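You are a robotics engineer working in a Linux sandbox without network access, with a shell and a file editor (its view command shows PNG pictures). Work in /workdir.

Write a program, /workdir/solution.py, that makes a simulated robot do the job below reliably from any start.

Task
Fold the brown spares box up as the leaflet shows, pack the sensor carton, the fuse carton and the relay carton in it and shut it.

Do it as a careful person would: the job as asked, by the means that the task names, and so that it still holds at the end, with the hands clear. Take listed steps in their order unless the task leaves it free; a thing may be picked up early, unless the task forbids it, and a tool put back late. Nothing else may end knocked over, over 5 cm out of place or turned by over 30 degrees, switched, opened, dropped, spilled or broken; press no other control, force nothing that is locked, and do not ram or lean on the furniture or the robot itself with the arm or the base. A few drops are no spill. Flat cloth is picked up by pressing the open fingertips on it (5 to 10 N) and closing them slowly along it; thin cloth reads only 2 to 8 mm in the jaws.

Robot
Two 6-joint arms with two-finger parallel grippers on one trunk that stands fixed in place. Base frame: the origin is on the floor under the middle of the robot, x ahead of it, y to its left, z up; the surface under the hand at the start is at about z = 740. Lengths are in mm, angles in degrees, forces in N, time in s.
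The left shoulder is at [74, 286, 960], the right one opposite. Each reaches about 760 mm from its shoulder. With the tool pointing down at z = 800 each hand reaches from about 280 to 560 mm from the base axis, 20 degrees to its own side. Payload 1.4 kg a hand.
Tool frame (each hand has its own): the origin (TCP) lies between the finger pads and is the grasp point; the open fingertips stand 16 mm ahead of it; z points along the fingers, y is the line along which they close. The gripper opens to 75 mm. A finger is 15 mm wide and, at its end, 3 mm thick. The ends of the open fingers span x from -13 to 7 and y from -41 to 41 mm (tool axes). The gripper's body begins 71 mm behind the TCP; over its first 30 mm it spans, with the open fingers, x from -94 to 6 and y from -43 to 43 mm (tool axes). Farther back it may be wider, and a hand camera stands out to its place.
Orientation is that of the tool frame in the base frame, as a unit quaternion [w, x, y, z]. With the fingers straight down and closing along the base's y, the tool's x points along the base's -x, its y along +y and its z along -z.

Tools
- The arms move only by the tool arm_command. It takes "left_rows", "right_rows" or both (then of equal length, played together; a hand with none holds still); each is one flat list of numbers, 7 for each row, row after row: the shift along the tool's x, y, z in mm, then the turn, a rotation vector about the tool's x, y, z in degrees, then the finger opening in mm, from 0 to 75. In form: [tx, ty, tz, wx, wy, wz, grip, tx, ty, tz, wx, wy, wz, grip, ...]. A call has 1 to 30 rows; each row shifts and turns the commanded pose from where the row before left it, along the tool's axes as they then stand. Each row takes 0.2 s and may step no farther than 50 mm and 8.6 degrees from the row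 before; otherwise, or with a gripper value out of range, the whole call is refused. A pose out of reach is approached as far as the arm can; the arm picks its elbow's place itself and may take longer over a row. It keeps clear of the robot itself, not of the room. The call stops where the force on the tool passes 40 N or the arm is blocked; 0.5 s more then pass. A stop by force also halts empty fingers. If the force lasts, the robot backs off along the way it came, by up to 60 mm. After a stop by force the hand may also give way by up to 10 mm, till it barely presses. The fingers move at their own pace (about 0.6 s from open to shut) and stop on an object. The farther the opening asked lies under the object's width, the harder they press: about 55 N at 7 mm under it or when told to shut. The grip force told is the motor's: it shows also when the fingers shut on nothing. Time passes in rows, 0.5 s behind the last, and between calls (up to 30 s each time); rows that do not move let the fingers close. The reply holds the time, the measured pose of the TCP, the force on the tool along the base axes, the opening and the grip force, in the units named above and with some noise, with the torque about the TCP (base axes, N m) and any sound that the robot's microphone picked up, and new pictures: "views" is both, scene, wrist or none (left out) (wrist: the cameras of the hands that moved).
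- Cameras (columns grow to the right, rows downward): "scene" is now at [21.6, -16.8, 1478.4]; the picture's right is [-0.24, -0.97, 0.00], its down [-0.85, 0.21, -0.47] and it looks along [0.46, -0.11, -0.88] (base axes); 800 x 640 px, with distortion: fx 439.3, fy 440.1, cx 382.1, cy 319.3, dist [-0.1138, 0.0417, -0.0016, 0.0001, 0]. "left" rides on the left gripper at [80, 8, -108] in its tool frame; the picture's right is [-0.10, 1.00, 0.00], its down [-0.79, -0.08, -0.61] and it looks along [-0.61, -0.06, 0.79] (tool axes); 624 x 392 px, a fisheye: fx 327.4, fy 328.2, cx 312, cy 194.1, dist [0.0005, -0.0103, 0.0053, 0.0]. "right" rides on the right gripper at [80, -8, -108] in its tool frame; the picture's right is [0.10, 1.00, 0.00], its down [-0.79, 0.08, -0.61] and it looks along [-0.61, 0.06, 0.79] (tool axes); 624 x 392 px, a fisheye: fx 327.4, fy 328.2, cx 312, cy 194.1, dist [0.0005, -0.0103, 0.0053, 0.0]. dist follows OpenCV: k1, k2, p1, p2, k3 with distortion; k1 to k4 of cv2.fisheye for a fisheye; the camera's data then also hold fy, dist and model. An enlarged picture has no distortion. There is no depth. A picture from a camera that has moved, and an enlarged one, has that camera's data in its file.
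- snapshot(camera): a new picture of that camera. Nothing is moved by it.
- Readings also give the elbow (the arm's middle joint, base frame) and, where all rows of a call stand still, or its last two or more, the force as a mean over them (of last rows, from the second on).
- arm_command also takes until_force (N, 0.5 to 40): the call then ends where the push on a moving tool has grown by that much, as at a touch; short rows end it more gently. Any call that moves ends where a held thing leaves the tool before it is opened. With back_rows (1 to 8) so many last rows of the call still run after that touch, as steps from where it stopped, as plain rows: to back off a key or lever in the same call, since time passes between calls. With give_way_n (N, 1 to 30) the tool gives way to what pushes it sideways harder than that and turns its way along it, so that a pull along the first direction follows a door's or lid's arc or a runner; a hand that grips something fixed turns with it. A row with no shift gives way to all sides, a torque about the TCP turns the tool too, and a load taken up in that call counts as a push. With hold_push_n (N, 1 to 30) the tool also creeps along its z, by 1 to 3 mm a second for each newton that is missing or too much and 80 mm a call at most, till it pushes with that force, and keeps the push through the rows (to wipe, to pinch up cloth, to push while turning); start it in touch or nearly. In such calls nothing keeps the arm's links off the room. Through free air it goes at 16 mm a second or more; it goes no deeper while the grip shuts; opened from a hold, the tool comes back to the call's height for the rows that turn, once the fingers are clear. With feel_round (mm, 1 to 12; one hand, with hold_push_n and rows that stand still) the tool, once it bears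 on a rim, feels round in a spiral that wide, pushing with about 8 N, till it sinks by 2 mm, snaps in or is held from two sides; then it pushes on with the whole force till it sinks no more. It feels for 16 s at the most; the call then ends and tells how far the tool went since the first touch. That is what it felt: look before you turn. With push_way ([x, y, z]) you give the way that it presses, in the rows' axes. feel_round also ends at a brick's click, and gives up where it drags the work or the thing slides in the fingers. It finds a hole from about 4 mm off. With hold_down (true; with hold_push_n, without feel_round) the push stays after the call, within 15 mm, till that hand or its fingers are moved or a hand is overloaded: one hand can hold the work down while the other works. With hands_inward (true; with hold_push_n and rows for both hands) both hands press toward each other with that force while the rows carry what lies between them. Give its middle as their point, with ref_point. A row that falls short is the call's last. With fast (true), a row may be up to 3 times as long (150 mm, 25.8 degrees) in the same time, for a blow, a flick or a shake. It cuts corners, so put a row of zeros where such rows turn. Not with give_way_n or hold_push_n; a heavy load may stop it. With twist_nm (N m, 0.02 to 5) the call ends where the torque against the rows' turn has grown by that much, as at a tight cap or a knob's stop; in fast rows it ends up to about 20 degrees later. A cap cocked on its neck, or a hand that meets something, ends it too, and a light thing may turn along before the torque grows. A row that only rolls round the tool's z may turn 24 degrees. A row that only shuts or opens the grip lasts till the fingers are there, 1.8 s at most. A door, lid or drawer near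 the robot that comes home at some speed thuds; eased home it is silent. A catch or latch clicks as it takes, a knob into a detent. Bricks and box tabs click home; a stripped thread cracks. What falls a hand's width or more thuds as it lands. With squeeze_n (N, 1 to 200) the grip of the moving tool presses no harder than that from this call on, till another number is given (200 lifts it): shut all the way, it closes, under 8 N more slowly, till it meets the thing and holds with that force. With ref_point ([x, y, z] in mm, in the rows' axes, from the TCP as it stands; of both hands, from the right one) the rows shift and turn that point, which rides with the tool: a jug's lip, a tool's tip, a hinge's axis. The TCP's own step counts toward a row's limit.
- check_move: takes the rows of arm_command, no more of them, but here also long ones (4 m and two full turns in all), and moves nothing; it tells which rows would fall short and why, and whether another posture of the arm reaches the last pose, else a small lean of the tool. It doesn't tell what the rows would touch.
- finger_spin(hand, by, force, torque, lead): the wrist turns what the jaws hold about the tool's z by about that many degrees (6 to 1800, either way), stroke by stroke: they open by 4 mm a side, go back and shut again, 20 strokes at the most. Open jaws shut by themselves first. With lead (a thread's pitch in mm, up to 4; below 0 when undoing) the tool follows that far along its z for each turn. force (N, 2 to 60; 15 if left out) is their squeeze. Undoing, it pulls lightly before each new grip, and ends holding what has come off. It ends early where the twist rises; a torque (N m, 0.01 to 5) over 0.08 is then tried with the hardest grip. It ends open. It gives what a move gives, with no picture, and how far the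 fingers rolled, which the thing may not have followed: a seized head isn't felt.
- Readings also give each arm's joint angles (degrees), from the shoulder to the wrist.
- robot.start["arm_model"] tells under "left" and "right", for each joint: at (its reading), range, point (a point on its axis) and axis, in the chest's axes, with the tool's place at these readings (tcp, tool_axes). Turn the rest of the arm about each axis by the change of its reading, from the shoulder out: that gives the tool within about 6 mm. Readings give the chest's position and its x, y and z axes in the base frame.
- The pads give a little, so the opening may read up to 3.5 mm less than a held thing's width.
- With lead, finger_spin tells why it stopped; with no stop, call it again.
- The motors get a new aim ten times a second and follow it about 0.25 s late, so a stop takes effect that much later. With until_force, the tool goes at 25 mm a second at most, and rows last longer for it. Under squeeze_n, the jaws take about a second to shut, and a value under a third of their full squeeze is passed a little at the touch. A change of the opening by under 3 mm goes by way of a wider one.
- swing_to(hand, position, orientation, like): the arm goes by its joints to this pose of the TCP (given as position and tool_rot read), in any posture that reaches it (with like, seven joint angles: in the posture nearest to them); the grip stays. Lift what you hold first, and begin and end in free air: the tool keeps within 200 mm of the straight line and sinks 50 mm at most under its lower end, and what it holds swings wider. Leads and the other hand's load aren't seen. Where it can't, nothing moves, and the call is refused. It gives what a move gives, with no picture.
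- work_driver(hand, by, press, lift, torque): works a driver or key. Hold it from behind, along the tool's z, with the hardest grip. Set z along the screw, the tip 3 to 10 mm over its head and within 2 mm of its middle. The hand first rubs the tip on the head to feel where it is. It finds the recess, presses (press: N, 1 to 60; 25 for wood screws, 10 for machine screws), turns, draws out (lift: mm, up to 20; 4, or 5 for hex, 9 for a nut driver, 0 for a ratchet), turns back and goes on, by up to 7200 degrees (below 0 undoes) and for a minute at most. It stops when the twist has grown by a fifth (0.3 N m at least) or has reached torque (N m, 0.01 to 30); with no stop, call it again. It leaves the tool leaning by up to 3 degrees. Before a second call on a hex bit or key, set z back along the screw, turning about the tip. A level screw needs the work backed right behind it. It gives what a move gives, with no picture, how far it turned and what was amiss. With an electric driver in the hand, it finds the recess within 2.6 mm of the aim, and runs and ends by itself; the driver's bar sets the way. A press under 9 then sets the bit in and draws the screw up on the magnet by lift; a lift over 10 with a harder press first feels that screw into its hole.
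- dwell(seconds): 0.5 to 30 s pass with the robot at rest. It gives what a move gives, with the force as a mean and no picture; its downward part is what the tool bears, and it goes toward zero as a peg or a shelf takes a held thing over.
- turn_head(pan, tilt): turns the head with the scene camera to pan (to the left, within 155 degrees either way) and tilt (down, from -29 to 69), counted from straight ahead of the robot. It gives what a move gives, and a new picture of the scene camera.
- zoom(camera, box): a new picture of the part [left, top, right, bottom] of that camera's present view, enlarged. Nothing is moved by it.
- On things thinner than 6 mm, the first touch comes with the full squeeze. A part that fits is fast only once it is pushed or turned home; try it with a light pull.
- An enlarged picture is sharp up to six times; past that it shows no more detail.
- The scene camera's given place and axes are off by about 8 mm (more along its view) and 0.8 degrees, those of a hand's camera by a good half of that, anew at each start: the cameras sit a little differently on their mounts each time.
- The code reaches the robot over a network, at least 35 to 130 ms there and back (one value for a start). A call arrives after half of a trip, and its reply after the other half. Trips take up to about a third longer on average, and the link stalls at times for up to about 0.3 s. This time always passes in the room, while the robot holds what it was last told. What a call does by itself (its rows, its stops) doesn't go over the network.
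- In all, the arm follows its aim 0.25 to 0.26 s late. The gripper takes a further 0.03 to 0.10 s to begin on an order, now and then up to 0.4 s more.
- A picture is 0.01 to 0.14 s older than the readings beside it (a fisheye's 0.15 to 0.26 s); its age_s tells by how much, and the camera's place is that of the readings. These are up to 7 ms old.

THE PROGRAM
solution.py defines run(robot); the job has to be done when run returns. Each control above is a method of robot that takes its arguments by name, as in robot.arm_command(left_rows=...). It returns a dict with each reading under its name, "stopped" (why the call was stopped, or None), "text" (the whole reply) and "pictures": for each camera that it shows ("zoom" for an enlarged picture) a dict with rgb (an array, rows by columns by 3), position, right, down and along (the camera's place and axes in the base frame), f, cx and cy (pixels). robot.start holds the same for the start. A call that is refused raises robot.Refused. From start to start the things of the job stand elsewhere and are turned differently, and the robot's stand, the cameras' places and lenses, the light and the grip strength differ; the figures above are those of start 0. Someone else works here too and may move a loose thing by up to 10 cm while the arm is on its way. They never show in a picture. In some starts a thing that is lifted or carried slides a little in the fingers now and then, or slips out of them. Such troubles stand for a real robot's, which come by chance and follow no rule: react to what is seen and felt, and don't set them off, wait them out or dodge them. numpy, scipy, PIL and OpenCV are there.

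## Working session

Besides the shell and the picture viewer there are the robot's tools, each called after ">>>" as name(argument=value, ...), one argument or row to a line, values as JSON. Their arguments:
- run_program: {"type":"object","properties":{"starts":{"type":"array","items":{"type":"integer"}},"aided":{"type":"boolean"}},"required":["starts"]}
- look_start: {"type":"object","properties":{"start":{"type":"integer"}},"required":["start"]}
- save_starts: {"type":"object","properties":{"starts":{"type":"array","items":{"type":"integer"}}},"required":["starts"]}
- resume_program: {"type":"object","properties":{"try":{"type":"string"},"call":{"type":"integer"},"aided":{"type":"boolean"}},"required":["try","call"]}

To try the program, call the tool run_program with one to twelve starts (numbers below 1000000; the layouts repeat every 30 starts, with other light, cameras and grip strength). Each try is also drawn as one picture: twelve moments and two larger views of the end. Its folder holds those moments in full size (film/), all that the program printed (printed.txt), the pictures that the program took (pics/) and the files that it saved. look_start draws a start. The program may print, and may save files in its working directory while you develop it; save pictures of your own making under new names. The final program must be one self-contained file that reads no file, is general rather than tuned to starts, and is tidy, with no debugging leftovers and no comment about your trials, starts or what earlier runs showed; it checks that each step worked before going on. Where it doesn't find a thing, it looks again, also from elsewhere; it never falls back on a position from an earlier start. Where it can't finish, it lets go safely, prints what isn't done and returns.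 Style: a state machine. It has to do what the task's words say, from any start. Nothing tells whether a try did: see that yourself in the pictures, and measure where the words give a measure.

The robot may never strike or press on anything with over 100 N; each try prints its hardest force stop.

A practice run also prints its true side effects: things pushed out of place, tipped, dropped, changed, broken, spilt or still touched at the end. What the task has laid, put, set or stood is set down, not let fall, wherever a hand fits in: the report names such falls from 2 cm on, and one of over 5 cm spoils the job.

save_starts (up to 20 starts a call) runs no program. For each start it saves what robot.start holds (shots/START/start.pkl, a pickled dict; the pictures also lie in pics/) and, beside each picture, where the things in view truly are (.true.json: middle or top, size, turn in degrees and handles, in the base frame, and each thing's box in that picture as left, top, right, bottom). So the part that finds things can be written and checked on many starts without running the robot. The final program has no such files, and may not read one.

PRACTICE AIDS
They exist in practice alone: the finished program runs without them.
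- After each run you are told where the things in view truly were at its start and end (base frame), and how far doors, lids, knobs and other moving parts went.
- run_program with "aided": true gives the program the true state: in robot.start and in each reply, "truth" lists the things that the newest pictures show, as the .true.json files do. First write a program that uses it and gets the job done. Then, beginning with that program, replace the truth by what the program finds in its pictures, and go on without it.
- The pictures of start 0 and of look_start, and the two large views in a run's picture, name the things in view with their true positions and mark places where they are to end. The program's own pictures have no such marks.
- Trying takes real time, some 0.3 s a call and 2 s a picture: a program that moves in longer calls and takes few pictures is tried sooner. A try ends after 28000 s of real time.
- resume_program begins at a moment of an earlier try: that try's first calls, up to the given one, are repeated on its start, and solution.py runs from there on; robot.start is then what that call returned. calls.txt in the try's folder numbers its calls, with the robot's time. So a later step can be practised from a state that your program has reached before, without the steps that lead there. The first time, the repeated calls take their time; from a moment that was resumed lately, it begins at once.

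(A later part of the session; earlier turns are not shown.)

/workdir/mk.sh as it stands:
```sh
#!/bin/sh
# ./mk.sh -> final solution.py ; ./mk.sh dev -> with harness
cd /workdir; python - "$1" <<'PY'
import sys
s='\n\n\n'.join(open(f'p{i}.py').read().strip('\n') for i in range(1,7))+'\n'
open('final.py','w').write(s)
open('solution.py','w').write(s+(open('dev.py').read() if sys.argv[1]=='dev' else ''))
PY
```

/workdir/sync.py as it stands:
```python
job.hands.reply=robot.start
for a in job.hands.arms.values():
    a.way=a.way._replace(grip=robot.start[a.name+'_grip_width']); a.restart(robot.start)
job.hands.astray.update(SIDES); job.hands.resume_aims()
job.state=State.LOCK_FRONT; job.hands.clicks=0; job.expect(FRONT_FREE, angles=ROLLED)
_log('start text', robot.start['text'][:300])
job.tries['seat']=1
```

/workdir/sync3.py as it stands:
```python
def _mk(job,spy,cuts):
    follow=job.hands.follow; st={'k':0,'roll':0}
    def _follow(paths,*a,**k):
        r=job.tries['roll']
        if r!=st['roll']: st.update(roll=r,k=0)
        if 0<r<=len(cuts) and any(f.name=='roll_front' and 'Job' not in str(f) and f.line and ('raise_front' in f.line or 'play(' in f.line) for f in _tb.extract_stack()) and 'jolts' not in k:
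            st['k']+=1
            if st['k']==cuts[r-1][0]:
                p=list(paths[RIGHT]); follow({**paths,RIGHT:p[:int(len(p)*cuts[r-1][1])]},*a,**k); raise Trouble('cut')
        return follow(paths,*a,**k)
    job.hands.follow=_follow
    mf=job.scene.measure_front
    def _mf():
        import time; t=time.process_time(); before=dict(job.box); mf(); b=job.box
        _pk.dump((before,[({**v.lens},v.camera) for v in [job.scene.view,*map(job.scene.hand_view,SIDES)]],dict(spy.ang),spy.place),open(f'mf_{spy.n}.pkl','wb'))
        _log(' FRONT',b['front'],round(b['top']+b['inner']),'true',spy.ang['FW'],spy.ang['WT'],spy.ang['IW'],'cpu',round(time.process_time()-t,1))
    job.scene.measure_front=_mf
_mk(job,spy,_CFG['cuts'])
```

```bash
cd /workdir && sed -i '/start text/d;/seat/d' sync.py && echo '{"stop":["CREASE_BACK"],"tmax":700,"resume":"/workdir/runs/128_start215/ck_109.pkl","watch":{},"ck":0,"cuts":[],"patch":"exec(open(\"/workdir/sync.py\").read());exec(open(\"/workdir/sync3.py\").read())"}' > cfg.json
```

```text
(no output)
```

>>> resume_program(
  try="127_start215",
  call=130,
  aided=true,
)

```text
start 215: the program ran to its end; ended at 449 s after 17 calls; force stops 0; side effects: none; picture: runs/146_start215/film.png
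truly, at the start (base frame, mm): brown spares box middle [416.0, -90.0, 741.0], turned -98.0 degrees; sensor carton middle [332.0, 180.0, 752.0], turned -178.0 degrees; brown spares box inside top [417.0, -90.0, 743.0], turned -98.0 degrees; fuse carton middle [456.0, -465.0, 750.0], turned -34.0 degrees; relay carton middle [484.0, -305.0, 753.0], turned 138.0 degrees; brown spares box left front ear middle [341.0, 42.0, 741.0], turned to 0.0 degrees (shut 90.0, open 0.0); brown spares box right front ear middle [309.0, -197.0, 741.0], turned to 0.0 degrees (shut 90.0, open 0.0); brown spares box right side middle [399.0, -209.0, 741.0], turned to 0.0 degrees (shut 90.0, open 0.0); brown spares box inner wall middle [282.0, -72.0, 741.0], turned to 0.0 degrees (shut 90.0, open 0.0); brown spares box wall top middle [304.0, -75.0, 741.0], turned to -0.0 degrees (shut 90.0, open 0.0); brown spares box front wall middle [326.0, -78.0, 741.0], turned to -0.0 degrees (shut 90.0, open 0.0); brown spares box left side middle [432.0, 30.0, 741.0], turned to 0.0 degrees (shut 90.0, open 0.0); brown spares box right back ear middle [489.0, -221.0, 741.0], turned to 0.0 degrees (shut 90.0, open 0.0); brown spares box right lid wing middle [578.0, -224.0, 741.0], turned to 0.0 degrees (shut 90.0, open 0.0); brown spares box left back ear middle [521.0, 17.0, 741.0], turned to 0.0 degrees (shut 90.0, open 0.0); brown spares box back wall middle [506.0, -102.0, 741.0], turned to -0.0 degrees (shut 90.0, open 0.0)
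truly, at the end (base frame, mm): brown spares box middle [395.0, -12.0, 742.0], turned -92.0 degrees; sensor carton middle [351.0, 331.0, 752.0], turned -91.0 degrees; brown spares box inside top [397.0, -12.0, 743.0], turned -92.0 degrees; fuse carton middle [456.0, -465.0, 750.0], turned -34.0 degrees; relay carton middle [352.0, -349.0, 753.0], turned 91.0 degrees; brown spares box left side middle [398.0, 89.0, 761.0], turned to 92.0 degrees (shut 90.0, open 0.0); brown spares box right side middle [392.0, -113.0, 761.0], turned to 92.0 degrees (shut 90.0, open 0.0); brown spares box right back ear middle [463.0, -93.0, 760.0], turned to 85.7 degrees (shut 90.0, open 0.0); brown spares box left back ear middle [466.0, 65.0, 760.0], turned to 88.2 degrees (shut 90.0, open 0.0); brown spares box wall top middle [327.0, -10.0, 780.0], turned to 83.3 degrees (shut 90.0, open 0.0); brown spares box inner wall middle [330.0, -10.0, 762.0], turned to 95.5 degrees (shut 90.0, open 0.0); brown spares box front wall middle [323.0, -10.0, 761.0], turned to 89.2 degrees (shut 90.0, open 0.0); brown spares box right lid wing middle [570.0, -129.0, 742.0], turned to 1.2 degrees (shut 90.0, open 0.0); brown spares box left lid wing middle [577.0, 93.0, 742.0], turned to 1.2 degrees (shut 90.0, open 0.0); brown spares box back wall middle [486.0, -15.0, 742.0], turned to -0.2 degrees (shut 90.0, open 0.0); brown spares box lid middle [571.0, -18.0, 742.0], turned to 0.2 degrees (shut 90.0, open 0.0)
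truly, parts that move: brown spares box left front ear turns from 90 (shut) to 0 (open) degrees: 0 at the start, 0 to 0 on the way, 0 at the end; brown spares box right front ear turns from 90 (shut) to 0 (open) degrees: 0 at the start, 0 to 89.5 on the way, 89.5 at the end; brown spares box right side turns from 90 (shut) to 0 (open) degrees: 0 at the start, 0 to 92.3 on the way, 92 at the end; brown spares box inner wall turns from 90 (shut) to 0 (open) degrees: 0 at the start, 0 to 106.5 on the way, 95.5 at the end; brown spares box wall top turns from 90 (shut) to 0 (open) degrees: -0 at the start, -0 to 83.3 on the way, 83.3 at the end; brown spares box front wall turns from 90 (shut) to 0 (open) degrees: -0 at the start, -0 to 89.7 on the way, 89.2 at the end; brown spares box left side turns from 90 (shut) to 0 (open) degrees: 0 at the start, 0 to 92.3 on the way, 92 at the end; brown spares box right back ear turns from 90 (shut) to 0 (open) degrees: 0 at the start, 0 to 85.8 on the way, 85.7 at the end
Not done: creasing the back wall; folding the lid's wings; folding the lid's flap; raising the back wall and the lid; packing the cartons; shutting the lid
CREASE_BACK t449 {'clear': 2, 'crease by edge': 2, 'seat': 2}
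```

```bash
cd /workdir && sed 's/ l\[[^g]*g[0-9/]*//' runs/146_start215/log.txt | cut -c1-150 | sed -n '4,40p'; ./mk.sh; mkdir -p bak146 && cp p?.py solution.py bak146/; wc -l solution.py; awk 'length>120' solution.py; python - <<'EOF'
import ast,re,collections
s=open('/workdir/solution.py').read(); t=ast.parse(s)
w=collections.Counter(re.findall(r'[A-Za-z_]\w*',s))
names=[n.name for n in ast.walk(t) if isinstance(n,(ast.FunctionDef,ast.ClassDef))]+[n.id for n in ast.walk(t) if isinstance(n,ast.Name) and isinstance(n.ctx,ast.Store)]+[a.asname or a.name for n in ast.walk(t) if isinstance(n,(ast.Import,ast.ImportFrom)) for a in n.names]
print('unused',sorted({n for n in names if w[n]==1}))
print([l for l in s.split('\n') if re.search(r'open\(|truth|pickle|/workdir',l)])
EOF
```

```text
  .113 zoom t410  
 look True 0.97 [403. -12.  -2.] [ 6. -2. -1.] FW=109/89 WT=0/73 IW=0/106
== LOCK_FRONT seat 0 t410 ck111
  .114 arm_ t418 r[ -4 -61 83] e[-4 5 2] F[ 0 0 -1] g0/44 
  .115 arm_ t423 r[ -1 -55 81] e[-1 8 0] F[ 0 0 -1] g0/44 box[397 -11  -1] tilt0
  .116 arm_ t426 r[207 -11 119] e[2 2 0] F[ 0 -6 0] g0/45 
  .117 zoom t426  
 look True 0.97 [403. -14.  -2.] [ 6. -3. -0.] FW=87/89 WT=0/73 IW=0/106
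== LOCK_FRONT seat 1 t426 ck115
  .118 arm_ t432 r[ 36 -67 81] e[1 1 0] F[0 1 2] g40/0 
  .119 arm_ t434 r[ 39 -71 9] e[ 4 -3 -2] F[0 2 1] g40/0 
  .120 arm_ t436 r[ 37 -71 8] e[ 2 -3 -3] F[-1 2 1] g9/58 box[395 -12  -2] tilt0
  .121 arm_ t438 WT=76 box[395 -12  -2] tilt2
  .122 arm_ t441 
  .123 arm_ t444 r[ 31 -67 93] e[-4 4 2] F[ 1 0 -1] g26/0 !heard: click, click WT=83 IW=96 box[395 -12  -2] tilt0
  .124 arm_ t446 
  .125 arm_ t449 r[204 -15 121] e[ 0 0 -2] F[-1 -5 -2] g26/0 
  .126 zoom t449  
 look True 0.98 [401. -15.  -2.] [ 6. -3.  0.] FW=87/89 WT=0/83 IW=0/96
1971 solution.py
unused ['crease_back', 'crease_front', 'crease_sides', 'fold_flap', 'fold_wings', 'lock_front', 'raise_back', 'raise_sides']
[]
```

>>> run_program(
  starts=[224,225,226,227,228,229,230,231,232,233,234,235],
)

```text
start 224: the program ran to its end; ended at 792 s after 254 calls; force stops 0; side effects: none; picture: runs/147_start224/film.png
truly, at the start (base frame, mm): brown spares box middle [446.0, -124.0, 741.0], turned -121.0 degrees; sensor carton middle [210.0, 111.0, 752.0], turned 157.0 degrees; brown spares box inside top [447.0, -125.0, 743.0], turned -121.0 degrees; fuse carton middle [212.0, -181.0, 750.0], turned -153.0 degrees; relay carton middle [322.0, -339.0, 753.0], turned -50.0 degrees; brown spares box inner wall middle [330.0, -55.0, 741.0], turned to 0.0 degrees (shut 90.0, open 0.0); brown spares box wall top middle [349.0, -66.0, 741.0], turned to -0.0 degrees (shut 90.0, open 0.0); brown spares box front wall middle [368.0, -78.0, 741.0], turned to -0.0 degrees (shut 90.0, open 0.0); brown spares box right front ear middle [305.0, -180.0, 741.0], turned to 0.0 degrees (shut 90.0, open 0.0); brown spares box left front ear middle [429.0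, 26.0, 741.0], turned to 0.0 degrees (shut 90.0, open 0.0); brown spares box right side middle [384.0, -228.0, 741.0], turned to 0.0 degrees (shut 90.0, open 0.0); brown spares box right back ear middle [461.0, -274.0, 741.0], turned to 0.0 degrees (shut 90.0, open 0.0); brown spares box left side middle [508.0, -21.0, 741.0], turned to 0.0 degrees (shut 90.0, open 0.0); brown spares box back wall middle [524.0, -171.0, 741.0], turned to -0.0 degrees (shut 90.0, open 0.0); brown spares box right lid wing middle [542.0, -311.0, 741.0], turned to 0.0 degrees (shut 90.0, open 0.0); brown spares box lid middle [597.0, -215.0, 741.0], turned to 0.0 degrees (shut 90.0, open 0.0)
truly, at the end (base frame, mm): brown spares box middle [389.0, -12.0, 741.0], turned -177.0 degrees; sensor carton middle [448.0, -11.0, 755.0], turned 4.0 degrees; brown spares box inside top [389.0, -14.0, 743.0], turned -177.0 degrees; brown spares box wall top middle [385.0, 56.0, 780.0], turned to 84.2 degrees (shut 90.0, open 0.0); brown spares box front wall middle [385.0, 60.0, 761.0], turned to 89.2 degrees (shut 90.0, open 0.0); brown spares box inner wall middle [385.0, 52.0, 762.0], turned to 94.7 degrees (shut 90.0, open 0.0); brown spares box back wall middle [394.0, -85.0, 761.0], turned to 86.7 degrees (shut 90.0, open 0.0); brown spares box lid flap middle [386.0, 48.0, 764.0], turned to 85.7 degrees (shut 90.0, open 0.0); brown spares box right back ear middle [313.0, -85.0, 761.0], turned to 89.2 degrees (shut 90.0, open 0.0); brown spares box right front ear middle [307.0, 51.0, 761.0], turned to 89.5 degrees (shut 90.0, open 0.0); brown spares box left front ear middle [463.0, 61.0, 761.0], turned to 89.5 degrees (shut 90.0, open 0.0); brown spares box lid middle [390.0, -19.0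, 779.0], turned to 93.5 degrees (shut 90.0, open 0.0); brown spares box left back ear middle [473.0, -76.0, 761.0], turned to 89.2 degrees (shut 90.0, open 0.0); brown spares box right lid wing middle [295.0, -23.0, 765.0], turned to 98.7 degrees (shut 90.0, open 0.0); brown spares box right side middle [288.0, -18.0, 761.0], turned to 88.9 degrees (shut 90.0, open 0.0); brown spares box left lid wing middle [484.0, -11.0, 765.0], turned to 97.8 degrees (shut 90.0, open 0.0)
truly, parts that move: brown spares box inner wall turns from 90 (shut) to 0 (open) degrees: 0 at the start, 0 to 108.3 on the way, 94.7 at the end; brown spares box wall top turns from 90 (shut) to 0 (open) degrees: -0 at the start, -0 to 98.5 on the way, 84.2 at the end; brown spares box front wall turns from 90 (shut) to 0 (open) degrees: -0 at the start, -0.1 to 90.8 on the way, 89.2 at the end; brown spares box right front ear turns from 90 (shut) to 0 (open) degrees: 0 at the start, -75.7 to 158.9 on the way, 89.5 at the end; brown spares box left front ear turns from 90 (shut) to 0 (open) degrees: 0 at the start, -74.6 to 163.8 on the way, 89.5 at the end; brown spares box right side turns from 90 (shut) to 0 (open) degrees: 0 at the start, -0.1 to 159.6 on the way, 88.9 at the end; brown spares box right back ear turns from 90 (shut) to 0 (open) degrees: 0 at the start, -75.7 to 155.2 on the way, 89.2 at the end; brown spares box left side turns from 90 (shut) to 0 (open) degrees: 0 at the start, -0.1 to 159.3 on the way, 88.9 at the end
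The box is folded, packed and shut.

start 225: the program ran to its end; ended at 769 s after 249 calls; force stops 0; side effects: none; picture: runs/147_start225/film.png
truly, at the start (base frame, mm): brown spares box middle [402.0, -108.0, 741.0], turned -97.0 degrees; sensor carton middle [477.0, 306.0, 752.0], turned 137.0 degrees; brown spares box inside top [403.0, -108.0, 743.0], turned -97.0 degrees; fuse carton middle [332.0, -350.0, 750.0], turned 82.0 degrees; relay carton middle [401.0, -439.0, 753.0], turned 15.0 degrees; brown spares box left front ear middle [325.0, 23.0, 741.0], turned to 0.0 degrees (shut 90.0, open 0.0); brown spares box right front ear middle [296.0, -216.0, 741.0], turned to 0.0 degrees (shut 90.0, open 0.0); brown spares box left side middle [416.0, 12.0, 741.0], turned to 0.0 degrees (shut 90.0, open 0.0); brown spares box inner wall middle [268.0, -91.0, 741.0], turned to 0.0 degrees (shut 90.0, open 0.0); brown spares box wall top middle [289.0, -94.0, 741.0], turned to -0.0 degrees (shut 90.0, open 0.0); brown spares box front wall middle [312.0, -97.0, 741.0], turned to -0.0 degrees (shut 90.0, open 0.0); brown spares box right side middle [387.0, -227.0, 741.0], turned to 0.0 degrees (shut 90.0, open 0.0); brown spares box right back ear middle [477.0, -238.0, 741.0], turned to 0.0 degrees (shut 90.0, open 0.0); brown spares box left back ear middle [506.0, 1.0, 741.0], turned to 0.0 degrees (shut 90.0, open 0.0); brown spares box back wall middle [492.0, -118.0, 741.0], turned to -0.0 degrees (shut 90.0, open 0.0); brown spares box right lid wing middle [566.0, -239.0, 741.0], turned to 0.0 degrees (shut 90.0, open 0.0)
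truly, at the end (base frame, mm): brown spares box middle [392.0, -10.0, 741.0], turned -177.0 degrees; sensor carton middle [448.0, -9.0, 755.0], turned 3.0 degrees; brown spares box inside top [392.0, -11.0, 743.0], turned -177.0 degrees; fuse carton middle [389.0, -8.0, 753.0], turned 3.0 degrees; brown spares box wall top middle [388.0, 59.0, 780.0], turned to 85.5 degrees (shut 90.0, open 0.0); brown spares box front wall middle [388.0, 62.0, 761.0], turned to 89.2 degrees (shut 90.0, open 0.0); brown spares box inner wall middle [388.0, 55.0, 761.0], turned to 93.4 degrees (shut 90.0, open 0.0); brown spares box lid flap middle [389.0, 51.0, 763.0], turned to 85.3 degrees (shut 90.0, open 0.0); brown spares box back wall middle [395.0, -82.0, 761.0], turned to 86.8 degrees (shut 90.0, open 0.0); brown spares box right back ear middle [315.0, -82.0, 761.0], turned to 89.2 degrees (shut 90.0, open 0.0); brown spares box right front ear middle [310.0, 55.0, 761.0], turned to 89.5 degrees (shut 90.0, open 0.0); brown spares box left front ear middle [466.0, 63.0, 761.0], turned to 89.5 degrees (shut 90.0, open 0.0); brown spares box lid middle [392.0, -17.0, 779.0], turned to 94.0 degrees (shut 90.0, open 0.0); brown spares box left back ear middle [475.0, -74.0, 761.0], turned to 89.2 degrees (shut 90.0, open 0.0); brown spares box right lid wing middle [297.0, -19.0, 765.0], turned to 98.8 degrees (shut 90.0, open 0.0); brown spares box right side middle [290.0, -15.0, 761.0], turned to 89.1 degrees (shut 90.0, open 0.0)
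truly, parts that move: brown spares box left front ear turns from 90 (shut) to 0 (open) degrees: 0 at the start, -74 to 163.2 on the way, 89.5 at the end; brown spares box right front ear turns from 90 (shut) to 0 (open) degrees: 0 at the start, -74.5 to 154.2 on the way, 89.5 at the end; brown spares box left side turns from 90 (shut) to 0 (open) degrees: 0 at the start, -0.1 to 159.1 on the way, 89.1 at the end; brown spares box inner wall turns from 90 (shut) to 0 (open) degrees: 0 at the start, 0 to 108.6 on the way, 93.4 at the end; brown spares box wall top turns from 90 (shut) to 0 (open) degrees: -0 at the start, -0 to 98.3 on the way, 85.5 at the end; brown spares box front wall turns from 90 (shut) to 0 (open) degrees: -0 at the start, -0 to 90.8 on the way, 89.2 at the end; brown spares box right side turns from 90 (shut) to 0 (open) degrees: 0 at the start, -0.1 to 159.3 on the way, 89.1 at the end; brown spares box right back ear turns from 90 (shut) to 0 (open) degrees: 0 at the start, -74.4 to 160.1 on the way, 89.2 at the end
The box is folded, packed and shut.

start 226: the program ran to its end; ended at 787 s after 257 calls; force stops 0; side effects: none; picture: runs/147_start226/film.png
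truly, at the start (base frame, mm): brown spares box middle [475.0, 15.0, 741.0], turned -121.0 degrees; sensor carton middle [606.0, 254.0, 752.0], turned 37.0 degrees; brown spares box inside top [477.0, 14.0, 743.0], turned -121.0 degrees; fuse carton middle [461.0, -290.0, 750.0], turned 14.0 degrees; relay carton middle [567.0, -298.0, 753.0], turned -83.0 degrees; brown spares box left front ear middle [459.0, 165.0, 741.0], turned to 0.0 degrees (shut 90.0, open 0.0)
truly, at the end (base frame, mm): brown spares box middle [389.0, -10.0, 741.0], turned -176.0 degrees; sensor carton middle [445.0, -11.0, 755.0], turned 4.0 degrees; brown spares box inside top [389.0, -12.0, 743.0], turned -176.0 degrees; relay carton middle [331.0, -11.0, 756.0], turned -177.0 degrees; brown spares box wall top middle [384.0, 59.0, 780.0], turned to 84.3 degrees (shut 90.0, open 0.0); brown spares box front wall middle [384.0, 62.0, 761.0], turned to 89.2 degrees (shut 90.0, open 0.0); brown spares box back wall middle [394.0, -82.0, 761.0], turned to 86.7 degrees (shut 90.0, open 0.0); brown spares box inner wall middle [385.0, 55.0, 762.0], turned to 94.5 degrees (shut 90.0, open 0.0); brown spares box lid flap middle [385.0, 50.0, 764.0], turned to 85.6 degrees (shut 90.0, open 0.0); brown spares box right back ear middle [314.0, -83.0, 760.0], turned to 89.3 degrees (shut 90.0, open 0.0); brown spares box right front ear middle [307.0, 53.0, 760.0], turned to 89.5 degrees (shut 90.0, open 0.0); brown spares box left front ear middle [463.0, 63.0, 761.0], turned to 89.5 degrees (shut 90.0, open 0.0); brown spares box lid middle [389.0, -17.0, 779.0], turned to 93.6 degrees (shut 90.0, open 0.0); brown spares box left back ear middle [473.0, -73.0, 761.0], turned to 89.2 degrees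 (shut 90.0, open 0.0); brown spares box right lid wing middle [295.0, -21.0, 765.0], turned to 98.8 degrees (shut 90.0, open 0.0); brown spares box right side middle [288.0, -17.0, 761.0], turned to 91.1 degrees (shut 90.0, open 0.0)
truly, parts that move: brown spares box left front ear turns from 90 (shut) to 0 (open) degrees: 0 at the start, -75.2 to 152.8 on the way, 89.5 at the end; brown spares box inner wall turns from 90 (shut) to 0 (open) degrees: 0 at the start, 0 to 109.6 on the way, 94.5 at the end; brown spares box wall top turns from 90 (shut) to 0 (open) degrees: -0 at the start, -0 to 97.9 on the way, 84.3 at the end; brown spares box right side turns from 90 (shut) to 0 (open) degrees: 0 at the start, -0.1 to 159.1 on the way, 91.1 at the end; brown spares box right front ear turns from 90 (shut) to 0 (open) degrees: 0 at the start, -74.1 to 152.4 on the way, 89.5 at the end; brown spares box front wall turns from 90 (shut) to 0 (open) degrees: -0 at the start, -0.1 to 90.8 on the way, 89.2 at the end; brown spares box right back ear turns from 90 (shut) to 0 (open) degrees: 0 at the start, -74 to 155.2 on the way, 89.3 at the end; brown spares box right lid wing turns from 90 (shut) to 0 (open) degrees: 0 at the start, 0 to 172 on the way, 98.8 at the end
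Trouble while packing the cartons: stopped in row 4 (right hand): the held thing left the tool; the commanded pose is now the measured one
The box is folded, packed and shut.

start 227: the program ran to its end; ended at 707 s after 231 calls; force stops 0; side effects: none; picture: runs/147_start227/film.png
truly, at the start (base frame, mm): brown spares box middle [494.0, 83.0, 741.0], turned -149.0 degrees; sensor carton middle [460.0, 322.0, 752.0], turned -95.0 degrees; brown spares box inside top [495.0, 81.0, 743.0], turned -149.0 degrees; fuse carton middle [363.0, -401.0, 750.0], turned 89.0 degrees; relay carton middle [370.0, -315.0, 753.0], turned -111.0 degrees; brown spares box right front ear middle [343.0, 98.0, 741.0], turned to 0.0 degrees (shut 90.0, open 0.0); brown spares box inner wall middle [423.0, 198.0, 741.0], turned to 0.0 degrees (shut 90.0, open 0.0); brown spares box wall top middle [435.0, 179.0, 741.0], turned to -0.0 degrees (shut 90.0, open 0.0); brown spares box right side middle [391.0, 20.0, 741.0], turned to 0.0 degrees (shut 90.0, open 0.0); brown spares box front wall middle [446.0, 160.0, 741.0], turned to -0.0 degrees (shut 90.0, open 0.0); brown spares box right back ear middle [438.0, -57.0, 741.0], turned to 0.0 degrees (shut 90.0, open 0.0); brown spares box right lid wing middle [492.0, -128.0, 741.0], turned to 0.0 degrees (shut 90.0, open 0.0); brown spares box left front ear middle [549.0, 224.0, 741.0], turned to 0.0 degrees (shut 90.0, open 0.0); brown spares box back wall middle [541.0, 5.0, 741.0], turned to -0.0 degrees (shut 90.0, open 0.0); brown spares box left side middle [597.0, 146.0, 741.0], turned to 0.0 degrees (shut 90.0, open 0.0); brown spares box lid middle [586.0, -68.0, 741.0], turned to 0.0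 degrees (shut 90.0, open 0.0)
truly, at the end (base frame, mm): brown spares box middle [386.0, -20.0, 741.0], turned -177.0 degrees; sensor carton middle [445.0, -17.0, 755.0], turned -175.0 degrees; brown spares box inside top [386.0, -21.0, 743.0], turned -177.0 degrees; fuse carton middle [383.0, -20.0, 753.0], turned 3.0 degrees; relay carton middle [327.0, -16.0, 756.0], turned -177.0 degrees; brown spares box wall top middle [382.0, 49.0, 780.0], turned to 84.4 degrees (shut 90.0, open 0.0); brown spares box front wall middle [381.0, 52.0, 761.0], turned to 89.2 degrees (shut 90.0, open 0.0); brown spares box inner wall middle [382.0, 45.0, 762.0], turned to 94.4 degrees (shut 90.0, open 0.0); brown spares box back wall middle [390.0, -92.0, 761.0], turned to 86.7 degrees (shut 90.0, open 0.0); brown spares box lid flap middle [382.0, 40.0, 764.0], turned to 85.8 degrees (shut 90.0, open 0.0); brown spares box right back ear middle [310.0, -93.0, 761.0], turned to 89.2 degrees (shut 90.0, open 0.0); brown spares box right front ear middle [303.0, 44.0, 761.0], turned to 89.5 degrees (shut 90.0, open 0.0); brown spares box lid middle [386.0, -27.0, 779.0], turned to 93.4 degrees (shut 90.0, open 0.0); brown spares box left back ear middle [470.0, -83.0, 761.0], turned to 89.3 degrees (shut 90.0, open 0.0); brown spares box right lid wing middle [291.0, -30.0, 765.0], turned to 99.0 degrees (shut 90.0, open 0.0); brown spares box right side middle [284.0, -26.0, 761.0], turned to 88.9 degrees (shut 90.0, open 0.0)
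truly, parts that move: brown spares box right front ear turns from 90 (shut) to 0 (open) degrees: 0 at the start, -75 to 156.2 on the way, 89.5 at the end; brown spares box inner wall turns from 90 (shut) to 0 (open) degrees: 0 at the start, 0 to 108.9 on the way, 94.4 at the end; brown spares box wall top turns from 90 (shut) to 0 (open) degrees: -0 at the start, -0 to 98.1 on the way, 84.4 at the end; brown spares box right side turns from 90 (shut) to 0 (open) degrees: 0 at the start, -0.1 to 159.4 on the way, 88.9 at the end; brown spares box front wall turns from 90 (shut) to 0 (open) degrees: -0 at the start, -0.1 to 91.1 on the way, 89.2 at the end; brown spares box right back ear turns from 90 (shut) to 0 (open) degrees: 0 at the start, -74.9 to 155.7 on the way, 89.2 at the end; brown spares box right lid wing turns from 90 (shut) to 0 (open) degrees: 0 at the start, 0 to 172 on the way, 99 at the end; brown spares box left front ear turns from 90 (shut) to 0 (open) degrees: 0 at the start, -34.2 to 157 on the way, 89.8 at the end
The box is folded, packed and shut.

start 228: the program ran to its end; ended at 486 s after 170 calls; force stops 1, the hardest at 40 N; side effects: none; picture: runs/147_start228/film.png
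truly, at the start (base frame, mm): brown spares box middle [342.0, 58.0, 741.0], turned -103.0 degrees; sensor carton middle [393.0, 324.0, 752.0], turned -164.0 degrees; brown spares box inside top [344.0, 58.0, 743.0], turned -103.0 degrees; fuse carton middle [347.0, -202.0, 750.0], turned 0.0 degrees; relay carton middle [465.0, -166.0, 753.0], turned -155.0 degrees; brown spares box front wall middle [253.0, 78.0, 741.0], turned to -0.0 degrees (shut 90.0, open 0.0); brown spares box left front ear middle [279.0, 196.0, 741.0], turned to 0.0 degrees (shut 90.0, open 0.0); brown spares box left side middle [368.0, 176.0, 741.0], turned to 0.0 degrees (shut 90.0, open 0.0); brown spares box wall top middle [232.0, 83.0, 741.0], turned to -0.0 degrees (shut 90.0, open 0.0); brown spares box inner wall middle [210.0, 88.0, 741.0], turned to 0.0 degrees (shut 90.0, open 0.0); brown spares box right side middle [316.0, -60.0, 741.0], turned to 0.0 degrees (shut 90.0, open 0.0); brown spares box right front ear middle [226.0, -39.0, 741.0], turned to 0.0 degrees (shut 90.0, open 0.0); brown spares box back wall middle [431.0, 38.0, 741.0], turned to -0.0 degrees (shut 90.0, open 0.0); brown spares box left back ear middle [456.0, 156.0, 741.0], turned to 0.0 degrees (shut 90.0, open 0.0); brown spares box right back ear middle [403.0, -79.0, 741.0], turned to 0.0 degrees (shut 90.0, open 0.0); brown spares box lid middle [514.0, 19.0, 741.0], turned to 0.0 degrees (shut 90.0, open 0.0)
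truly, at the end (base frame, mm): brown spares box middle [451.0, -250.0, 750.0], turned -168.0 degrees; sensor carton middle [347.0, 329.0, 752.0], turned -92.0 degrees; brown spares box inside top [451.0, -252.0, 751.0], turned -168.0 degrees; fuse carton middle [357.0, -377.0, 750.0], turned -89.0 degrees; relay carton middle [357.0, -436.0, 753.0], turned -90.0 degrees; brown spares box right side middle [353.0, -271.0, 778.0], turned to 90.8 degrees (shut 90.0, open 0.0); brown spares box right back ear middle [389.0, -335.0, 775.0], turned to 85.9 degrees (shut 90.0, open 0.0); brown spares box right lid wing middle [382.0, -445.0, 784.0], turned to 1.2 degrees (shut 90.0, open 0.0); brown spares box right front ear middle [362.0, -198.0, 775.0], turned to 87.3 degrees (shut 90.0, open 0.0); brown spares box inner wall middle [437.0, -167.0, 797.0], turned to 74.3 degrees (shut 90.0, open 0.0); brown spares box back wall middle [470.0, -338.0, 755.0], turned to 13.9 degrees (shut 90.0, open 0.0); brown spares box lid middle [489.0, -419.0, 774.0], turned to -1.2 degrees (shut 90.0, open 0.0); brown spares box wall top middle [433.0, -155.0, 782.0], turned to 16.5 degrees (shut 90.0, open 0.0); brown spares box front wall middle [434.0, -168.0, 765.0], turned to 50.6 degrees (shut 90.0, open 0.0); brown spares box lid flap middle [508.0, -496.0, 791.0], turned to 0.0 degrees (shut 90.0, open 0.0); brown spares box left back ear middle [544.0, -301.0, 762.0], turned to 85.1 degrees (shut 90.0, open 0.0)
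truly, parts that move: brown spares box front wall turns from 90 (shut) to 0 (open) degrees: -0 at the start, -0.1 to 91 on the way, 50.6 at the end; brown spares box left front ear turns from 90 (shut) to 0 (open) degrees: 0 at the start, -75.4 to 154.8 on the way, 87.1 at the end; brown spares box left side turns from 90 (shut) to 0 (open) degrees: 0 at the start, -0.1 to 159.5 on the way, 90.5 at the end; brown spares box wall top turns from 90 (shut) to 0 (open) degrees: -0 at the start, -0 to 97.5 on the way, 16.5 at the end; brown spares box inner wall turns from 90 (shut) to 0 (open) degrees: 0 at the start, 0 to 125.1 on the way, 74.3 at the end; brown spares box right side turns from 90 (shut) to 0 (open) degrees: 0 at the start, -0.1 to 158.8 on the way, 90.8 at the end; brown spares box right front ear turns from 90 (shut) to 0 (open) degrees: 0 at the start, -73.1 to 154.5 on the way, 87.3 at the end; brown spares box back wall turns from 90 (shut) to 0 (open) degrees: -0 at the start, -0.4 to 38.5 on the way, 13.9 at the end
Trouble while raising the front wall and rolling it over the ears: the box does not look as it should
Trouble while raising the front wall and rolling it over the ears: the box does not look as it should
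Trouble while raising the front wall and rolling it over the ears: the box does not look as it should
Trouble while raising the front wall and rolling it over the ears: the box does not look as it should
Trouble while raising the front wall and rolling it over the ears: the box does not look as it should
Trouble while raising the front wall and rolling it over the ears: the box does not look as it should
Trouble while raising the front wall and rolling it over the ears: the box does not look as it should
Trouble while raising the front wall and rolling it over the ears: the box does not look as it should
Trouble while raising the front wall and rolling it over the ears: the box does not look as it should
Not done: raising the front wall and rolling it over the ears; locking the tabs; creasing the back wall; folding the lid's wings; folding the lid's flap; raising the back wall and the lid; packing the cartons; shutting the lid

start 229: the program ran to its end; ended at 741 s after 244 calls; force stops 2, the hardest at 40 N; side effects: none; picture: runs/147_start229/film.png
truly, at the start (base frame, mm): brown spares box middle [454.0, 45.0, 741.0], turned -31.0 degrees; sensor carton middle [431.0, 356.0, 752.0], turned 45.0 degrees; brown spares box inside top [455.0, 47.0, 743.0], turned -31.0 degrees; fuse carton middle [653.0, -144.0, 750.0], turned -12.0 degrees; relay carton middle [626.0, -285.0, 753.0], turned 134.0 degrees; brown spares box left back ear middle [397.0, 184.0, 741.0], turned to 0.0 degrees (shut 90.0, open 0.0); brown spares box left side middle [350.0, 107.0, 741.0], turned to 0.0 degrees (shut 90.0, open 0.0); brown spares box left lid wing middle [450.0, 256.0, 741.0], turned to 0.0 degrees (shut 90.0, open 0.0); brown spares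 box inner wall middle [385.0, -71.0, 741.0], turned to 0.0 degrees (shut 90.0, open 0.0); brown spares box wall top middle [396.0, -52.0, 741.0], turned to -0.0 degrees (shut 90.0, open 0.0); brown spares box front wall middle [408.0, -33.0, 741.0], turned to -0.0 degrees (shut 90.0, open 0.0); brown spares box left front ear middle [304.0, 28.0, 741.0], turned to 0.0 degrees (shut 90.0, open 0.0); brown spares box back wall middle [501.0, 123.0, 741.0], turned to -0.0 degrees (shut 90.0, open 0.0); brown spares box lid middle [544.0, 197.0, 741.0], turned to 0.0 degrees (shut 90.0, open 0.0); brown spares box right front ear middle [511.0, -95.0, 741.0], turned to 0.0 degrees (shut 90.0, open 0.0); brown spares box lid flap middle [586.0, 267.0, 741.0], turned to 0.0 degrees (shut 90.0, open 0.0)
truly, at the end (base frame, mm): brown spares box middle [379.0, -16.0, 741.0], turned -178.0 degrees; sensor carton middle [438.0, -14.0, 755.0], turned 2.0 degrees; brown spares box inside top [379.0, -17.0, 743.0], turned -178.0 degrees; fuse carton middle [375.0, -15.0, 753.0], turned -179.0 degrees; relay carton middle [318.0, -19.0, 756.0], turned 1.0 degrees; brown spares box wall top middle [377.0, 53.0, 780.0], turned to 86.1 degrees (shut 90.0, open 0.0); brown spares box front wall middle [376.0, 56.0, 761.0], turned to 89.2 degrees (shut 90.0, open 0.0); brown spares box inner wall middle [377.0, 49.0, 761.0], turned to 92.8 degrees (shut 90.0, open 0.0); brown spares box back wall middle [382.0, -88.0, 761.0], turned to 86.8 degrees (shut 90.0, open 0.0); brown spares box lid flap middle [377.0, 45.0, 761.0], turned to 84.8 degrees (shut 90.0, open 0.0); brown spares box right back ear middle [302.0, -87.0, 761.0], turned to 89.3 degrees (shut 90.0, open 0.0);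 brown spares box right front ear middle [298.0, 50.0, 761.0], turned to 89.5 degrees (shut 90.0, open 0.0); brown spares box lid middle [379.0, -23.0, 778.0], turned to 94.6 degrees (shut 90.0, open 0.0); brown spares box right lid wing middle [284.0, -24.0, 764.0], turned to 98.4 degrees (shut 90.0, open 0.0); brown spares box right side middle [277.0, -19.0, 761.0], turned to 89.2 degrees (shut 90.0, open 0.0); brown spares box left lid wing middle [474.0, -17.0, 764.0], turned to 98.8 degrees (shut 90.0, open 0.0)
truly, parts that move: brown spares box left back ear turns from 90 (shut) to 0 (open) degrees: 0 at the start, -76.2 to 156.6 on the way, 89.3 at the end; brown spares box left side turns from 90 (shut) to 0 (open) degrees: 0 at the start, -0.1 to 159.8 on the way, 89.2 at the end; brown spares box left lid wing turns from 90 (shut) to 0 (open) degrees: 0 at the start, 0 to 172 on the way, 98.8 at the end; brown spares box inner wall turns from 90 (shut) to 0 (open) degrees: 0 at the start, 0 to 108.6 on the way, 92.8 at the end; brown spares box wall top turns from 90 (shut) to 0 (open) degrees: -0 at the start, -0 to 98.2 on the way, 86.1 at the end; brown spares box front wall turns from 90 (shut) to 0 (open) degrees: -0 at the start, -0.1 to 90.9 on the way, 89.2 at the end; brown spares box left front ear turns from 90 (shut) to 0 (open) degrees: 0 at the start, -76.3 to 160.5 on the way, 89.5 at the end; brown spares box back wall turns from 90 (shut) to 0 (open) degrees: -0 at the start, -0.5 to 90.7 on the way, 86.8 at the end
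The box is folded, packed and shut.

start 230: the program ran to its end; ended at 734 s after 237 calls; force stops 0; side effects: none; picture: runs/147_start230/film.png
truly, at the start (base frame, mm): brown spares box middle [345.0, -8.0, 741.0], turned -107.0 degrees; sensor carton middle [334.0, 229.0, 752.0], turned 56.0 degrees; brown spares box inside top [346.0, -9.0, 743.0], turned -107.0 degrees; fuse carton middle [482.0, -248.0, 750.0], turned 1.0 degrees; relay carton middle [254.0, -273.0, 753.0], turned -5.0 degrees; brown spares box left front ear middle [293.0, 134.0, 741.0], turned to 0.0 degrees (shut 90.0, open 0.0); brown spares box left side middle [380.0, 107.0, 741.0], turned to 0.0 degrees (shut 90.0, open 0.0); brown spares box front wall middle [258.0, 19.0, 741.0], turned to -0.0 degrees (shut 90.0, open 0.0); brown spares box right back ear middle [395.0, -150.0, 741.0], turned to 0.0 degrees (shut 90.0, open 0.0); brown spares box right side middle [309.0, -123.0, 741.0], turned to 0.0 degrees (shut 90.0, open 0.0); brown spares box wall top middle [237.0, 25.0, 741.0], turned to -0.0 degrees (shut 90.0, open 0.0); brown spares box inner wall middle [216.0, 32.0, 741.0], turned to 0.0 degrees (shut 90.0, open 0.0); brown spares box left back ear middle [466.0, 80.0, 741.0], turned to 0.0 degrees (shut 90.0, open 0.0); brown spares box right lid wing middle [483.0, -167.0, 741.0], turned to 0.0 degrees (shut 90.0, open 0.0); brown spares box back wall middle [432.0, -35.0, 741.0], turned to -0.0 degrees (shut 90.0, open 0.0); brown spares box right front ear middle [222.0, -96.0, 741.0], turned to 0.0 degrees (shut 90.0, open 0.0)
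truly, at the end (base frame, mm): brown spares box middle [390.0, -10.0, 741.0], turned -177.0 degrees; sensor carton middle [453.0, -13.0, 755.0], turned 1.0 degrees; brown spares box inside top [390.0, -11.0, 743.0], turned -177.0 degrees; fuse carton middle [389.0, -6.0, 753.0], turned -178.0 degrees; brown spares box wall top middle [387.0, 59.0, 780.0], turned to 85.1 degrees (shut 90.0, open 0.0); brown spares box front wall middle [386.0, 62.0, 761.0], turned to 89.2 degrees (shut 90.0, open 0.0); brown spares box back wall middle [394.0, -82.0, 761.0], turned to 86.8 degrees (shut 90.0, open 0.0); brown spares box inner wall middle [387.0, 55.0, 762.0], turned to 93.8 degrees (shut 90.0, open 0.0); brown spares box lid flap middle [387.0, 51.0, 762.0], turned to 85.0 degrees (shut 90.0, open 0.0); brown spares box right back ear middle [313.0, -82.0, 761.0], turned to 89.2 degrees (shut 90.0, open 0.0); brown spares box right front ear middle [308.0, 55.0, 761.0], turned to 89.5 degrees (shut 90.0, open 0.0); brown spares box left front ear middle [465.0, 63.0, 761.0], turned to 89.5 degrees (shut 90.0, open 0.0); brown spares box left back ear middle [473.0, -74.0, 761.0], turned to 89.2 degrees (shut 90.0, open 0.0); brown spares box lid middle [390.0, -17.0, 778.0], turned to 94.3 degrees (shut 90.0, open 0.0); brown spares box right lid wing middle [295.0, -19.0, 764.0], turned to 98.6 degrees (shut 90.0, open 0.0); brown spares box right side middle [288.0, -15.0, 761.0], turned to 89.2 degrees (shut 90.0, open 0.0)
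truly, parts that move: brown spares box left front ear turns from 90 (shut) to 0 (open) degrees: 0 at the start, -76 to 156.1 on the way, 89.5 at the end; brown spares box left side turns from 90 (shut) to 0 (open) degrees: 0 at the start, -0.1 to 159.7 on the way, 89.5 at the end; brown spares box front wall turns from 90 (shut) to 0 (open) degrees: -0 at the start, -0.1 to 91 on the way, 89.2 at the end; brown spares box right back ear turns from 90 (shut) to 0 (open) degrees: 0 at the start, -74.4 to 153.2 on the way, 89.2 at the end; brown spares box right side turns from 90 (shut) to 0 (open) degrees: 0 at the start, -0.1 to 159.2 on the way, 89.2 at the end; brown spares box wall top turns from 90 (shut) to 0 (open) degrees: -0 at the start, -0 to 98.5 on the way, 85.1 at the end; brown spares box inner wall turns from 90 (shut) to 0 (open) degrees: 0 at the start, 0 to 108.3 on the way, 93.8 at the end; brown spares box left back ear turns from 90 (shut) to 0 (open) degrees: 0 at the start, -75.9 to 153.3 on the way, 89.2 at the end
The box is folded, packed and shut.

start 231: the program ran to its end; ended at 826 s after 265 calls; force stops 2, the hardest at 40 N; side effects: none; picture: runs/147_start231/film.png
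truly, at the start (base frame, mm): brown spares box middle [500.0, -33.0, 741.0], turned 94.0 degrees; sensor carton middle [404.0, 172.0, 752.0], turned -83.0 degrees; brown spares box inside top [498.0, -33.0, 743.0], turned 94.0 degrees; fuse carton middle [357.0, -262.0, 750.0], turned 71.0 degrees; relay carton middle [618.0, -259.0, 753.0], turned 4.0 degrees; brown spares box right lid wing middle [314.0, 65.0, 741.0], turned to 0.0 degrees (shut 90.0, open 0.0); brown spares box right back ear middle [401.0, 80.0, 741.0], turned to 0.0 degrees (shut 90.0, open 0.0); brown spares box lid middle [324.0, -46.0, 741.0], turned to -0.0 degrees (shut 90.0, open 0.0); brown spares box back wall middle [409.0, -40.0, 741.0], turned to -0.0 degrees (shut 90.0, open 0.0); brown spares box right side middle [491.0, 87.0, 741.0], turned to 0.0 degrees (shut 90.0, open 0.0); brown spares box lid flap middle [243.0, -52.0, 741.0], turned to -0.0 degrees (shut 90.0, open 0.0); brown spares box left lid wing middle [330.0, -157.0, 741.0], turned to 0.0 degrees (shut 90.0, open 0.0); brown spares box left back ear middle [419.0, -160.0, 741.0], turned to 0.0 degrees (shut 90.0, open 0.0); brown spares box right front ear middle [583.0, 94.0, 741.0], turned to 0.0 degrees (shut 90.0, open 0.0); brown spares box left side middle [509.0, -153.0, 741.0], turned to 0.0 degrees (shut 90.0, open 0.0); brown spares box front wall middle [590.0, -26.0, 741.0], turned to -0.0 degrees (shut 90.0, open 0.0)
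truly, at the end (base frame, mm): brown spares box middle [388.0, -19.0, 741.0], turned -178.0 degrees; sensor carton middle [444.0, -15.0, 755.0], turned -178.0 degrees; brown spares box inside top [388.0, -21.0, 743.0], turned -178.0 degrees; relay carton middle [329.0, -21.0, 756.0], turned -178.0 degrees; brown spares box wall top middle [386.0, 50.0, 780.0], turned to 85.7 degrees (shut 90.0, open 0.0); brown spares box front wall middle [386.0, 53.0, 761.0], turned to 89.2 degrees (shut 90.0, open 0.0); brown spares box back wall middle [391.0, -91.0, 761.0], turned to 86.7 degrees (shut 90.0, open 0.0); brown spares box inner wall middle [386.0, 46.0, 761.0], turned to 93.2 degrees (shut 90.0, open 0.0); brown spares box lid flap middle [386.0, 41.0, 764.0], turned to 85.6 degrees (shut 90.0, open 0.0); brown spares box right back ear middle [311.0, -90.0, 760.0], turned to 89.3 degrees (shut 90.0, open 0.0); brown spares box right front ear middle [308.0, 47.0, 760.0], turned to 89.5 degrees (shut 90.0, open 0.0); brown spares box left front ear middle [464.0, 52.0, 760.0], turned to 89.5 degrees (shut 90.0, open 0.0); brown spares box left back ear middle [470.0, -84.0, 760.0], turned to 89.3 degrees (shut 90.0, open 0.0); brown spares box lid middle [389.0, -26.0, 779.0], turned to 93.7 degrees (shut 90.0, open 0.0); brown spares box right lid wing middle [294.0, -27.0, 765.0], turned to 99.3 degrees (shut 90.0, open 0.0); brown spares box right side middle [287.0, -22.0, 761.0], turned to 90.1 degrees (shut 90.0, open 0.0)
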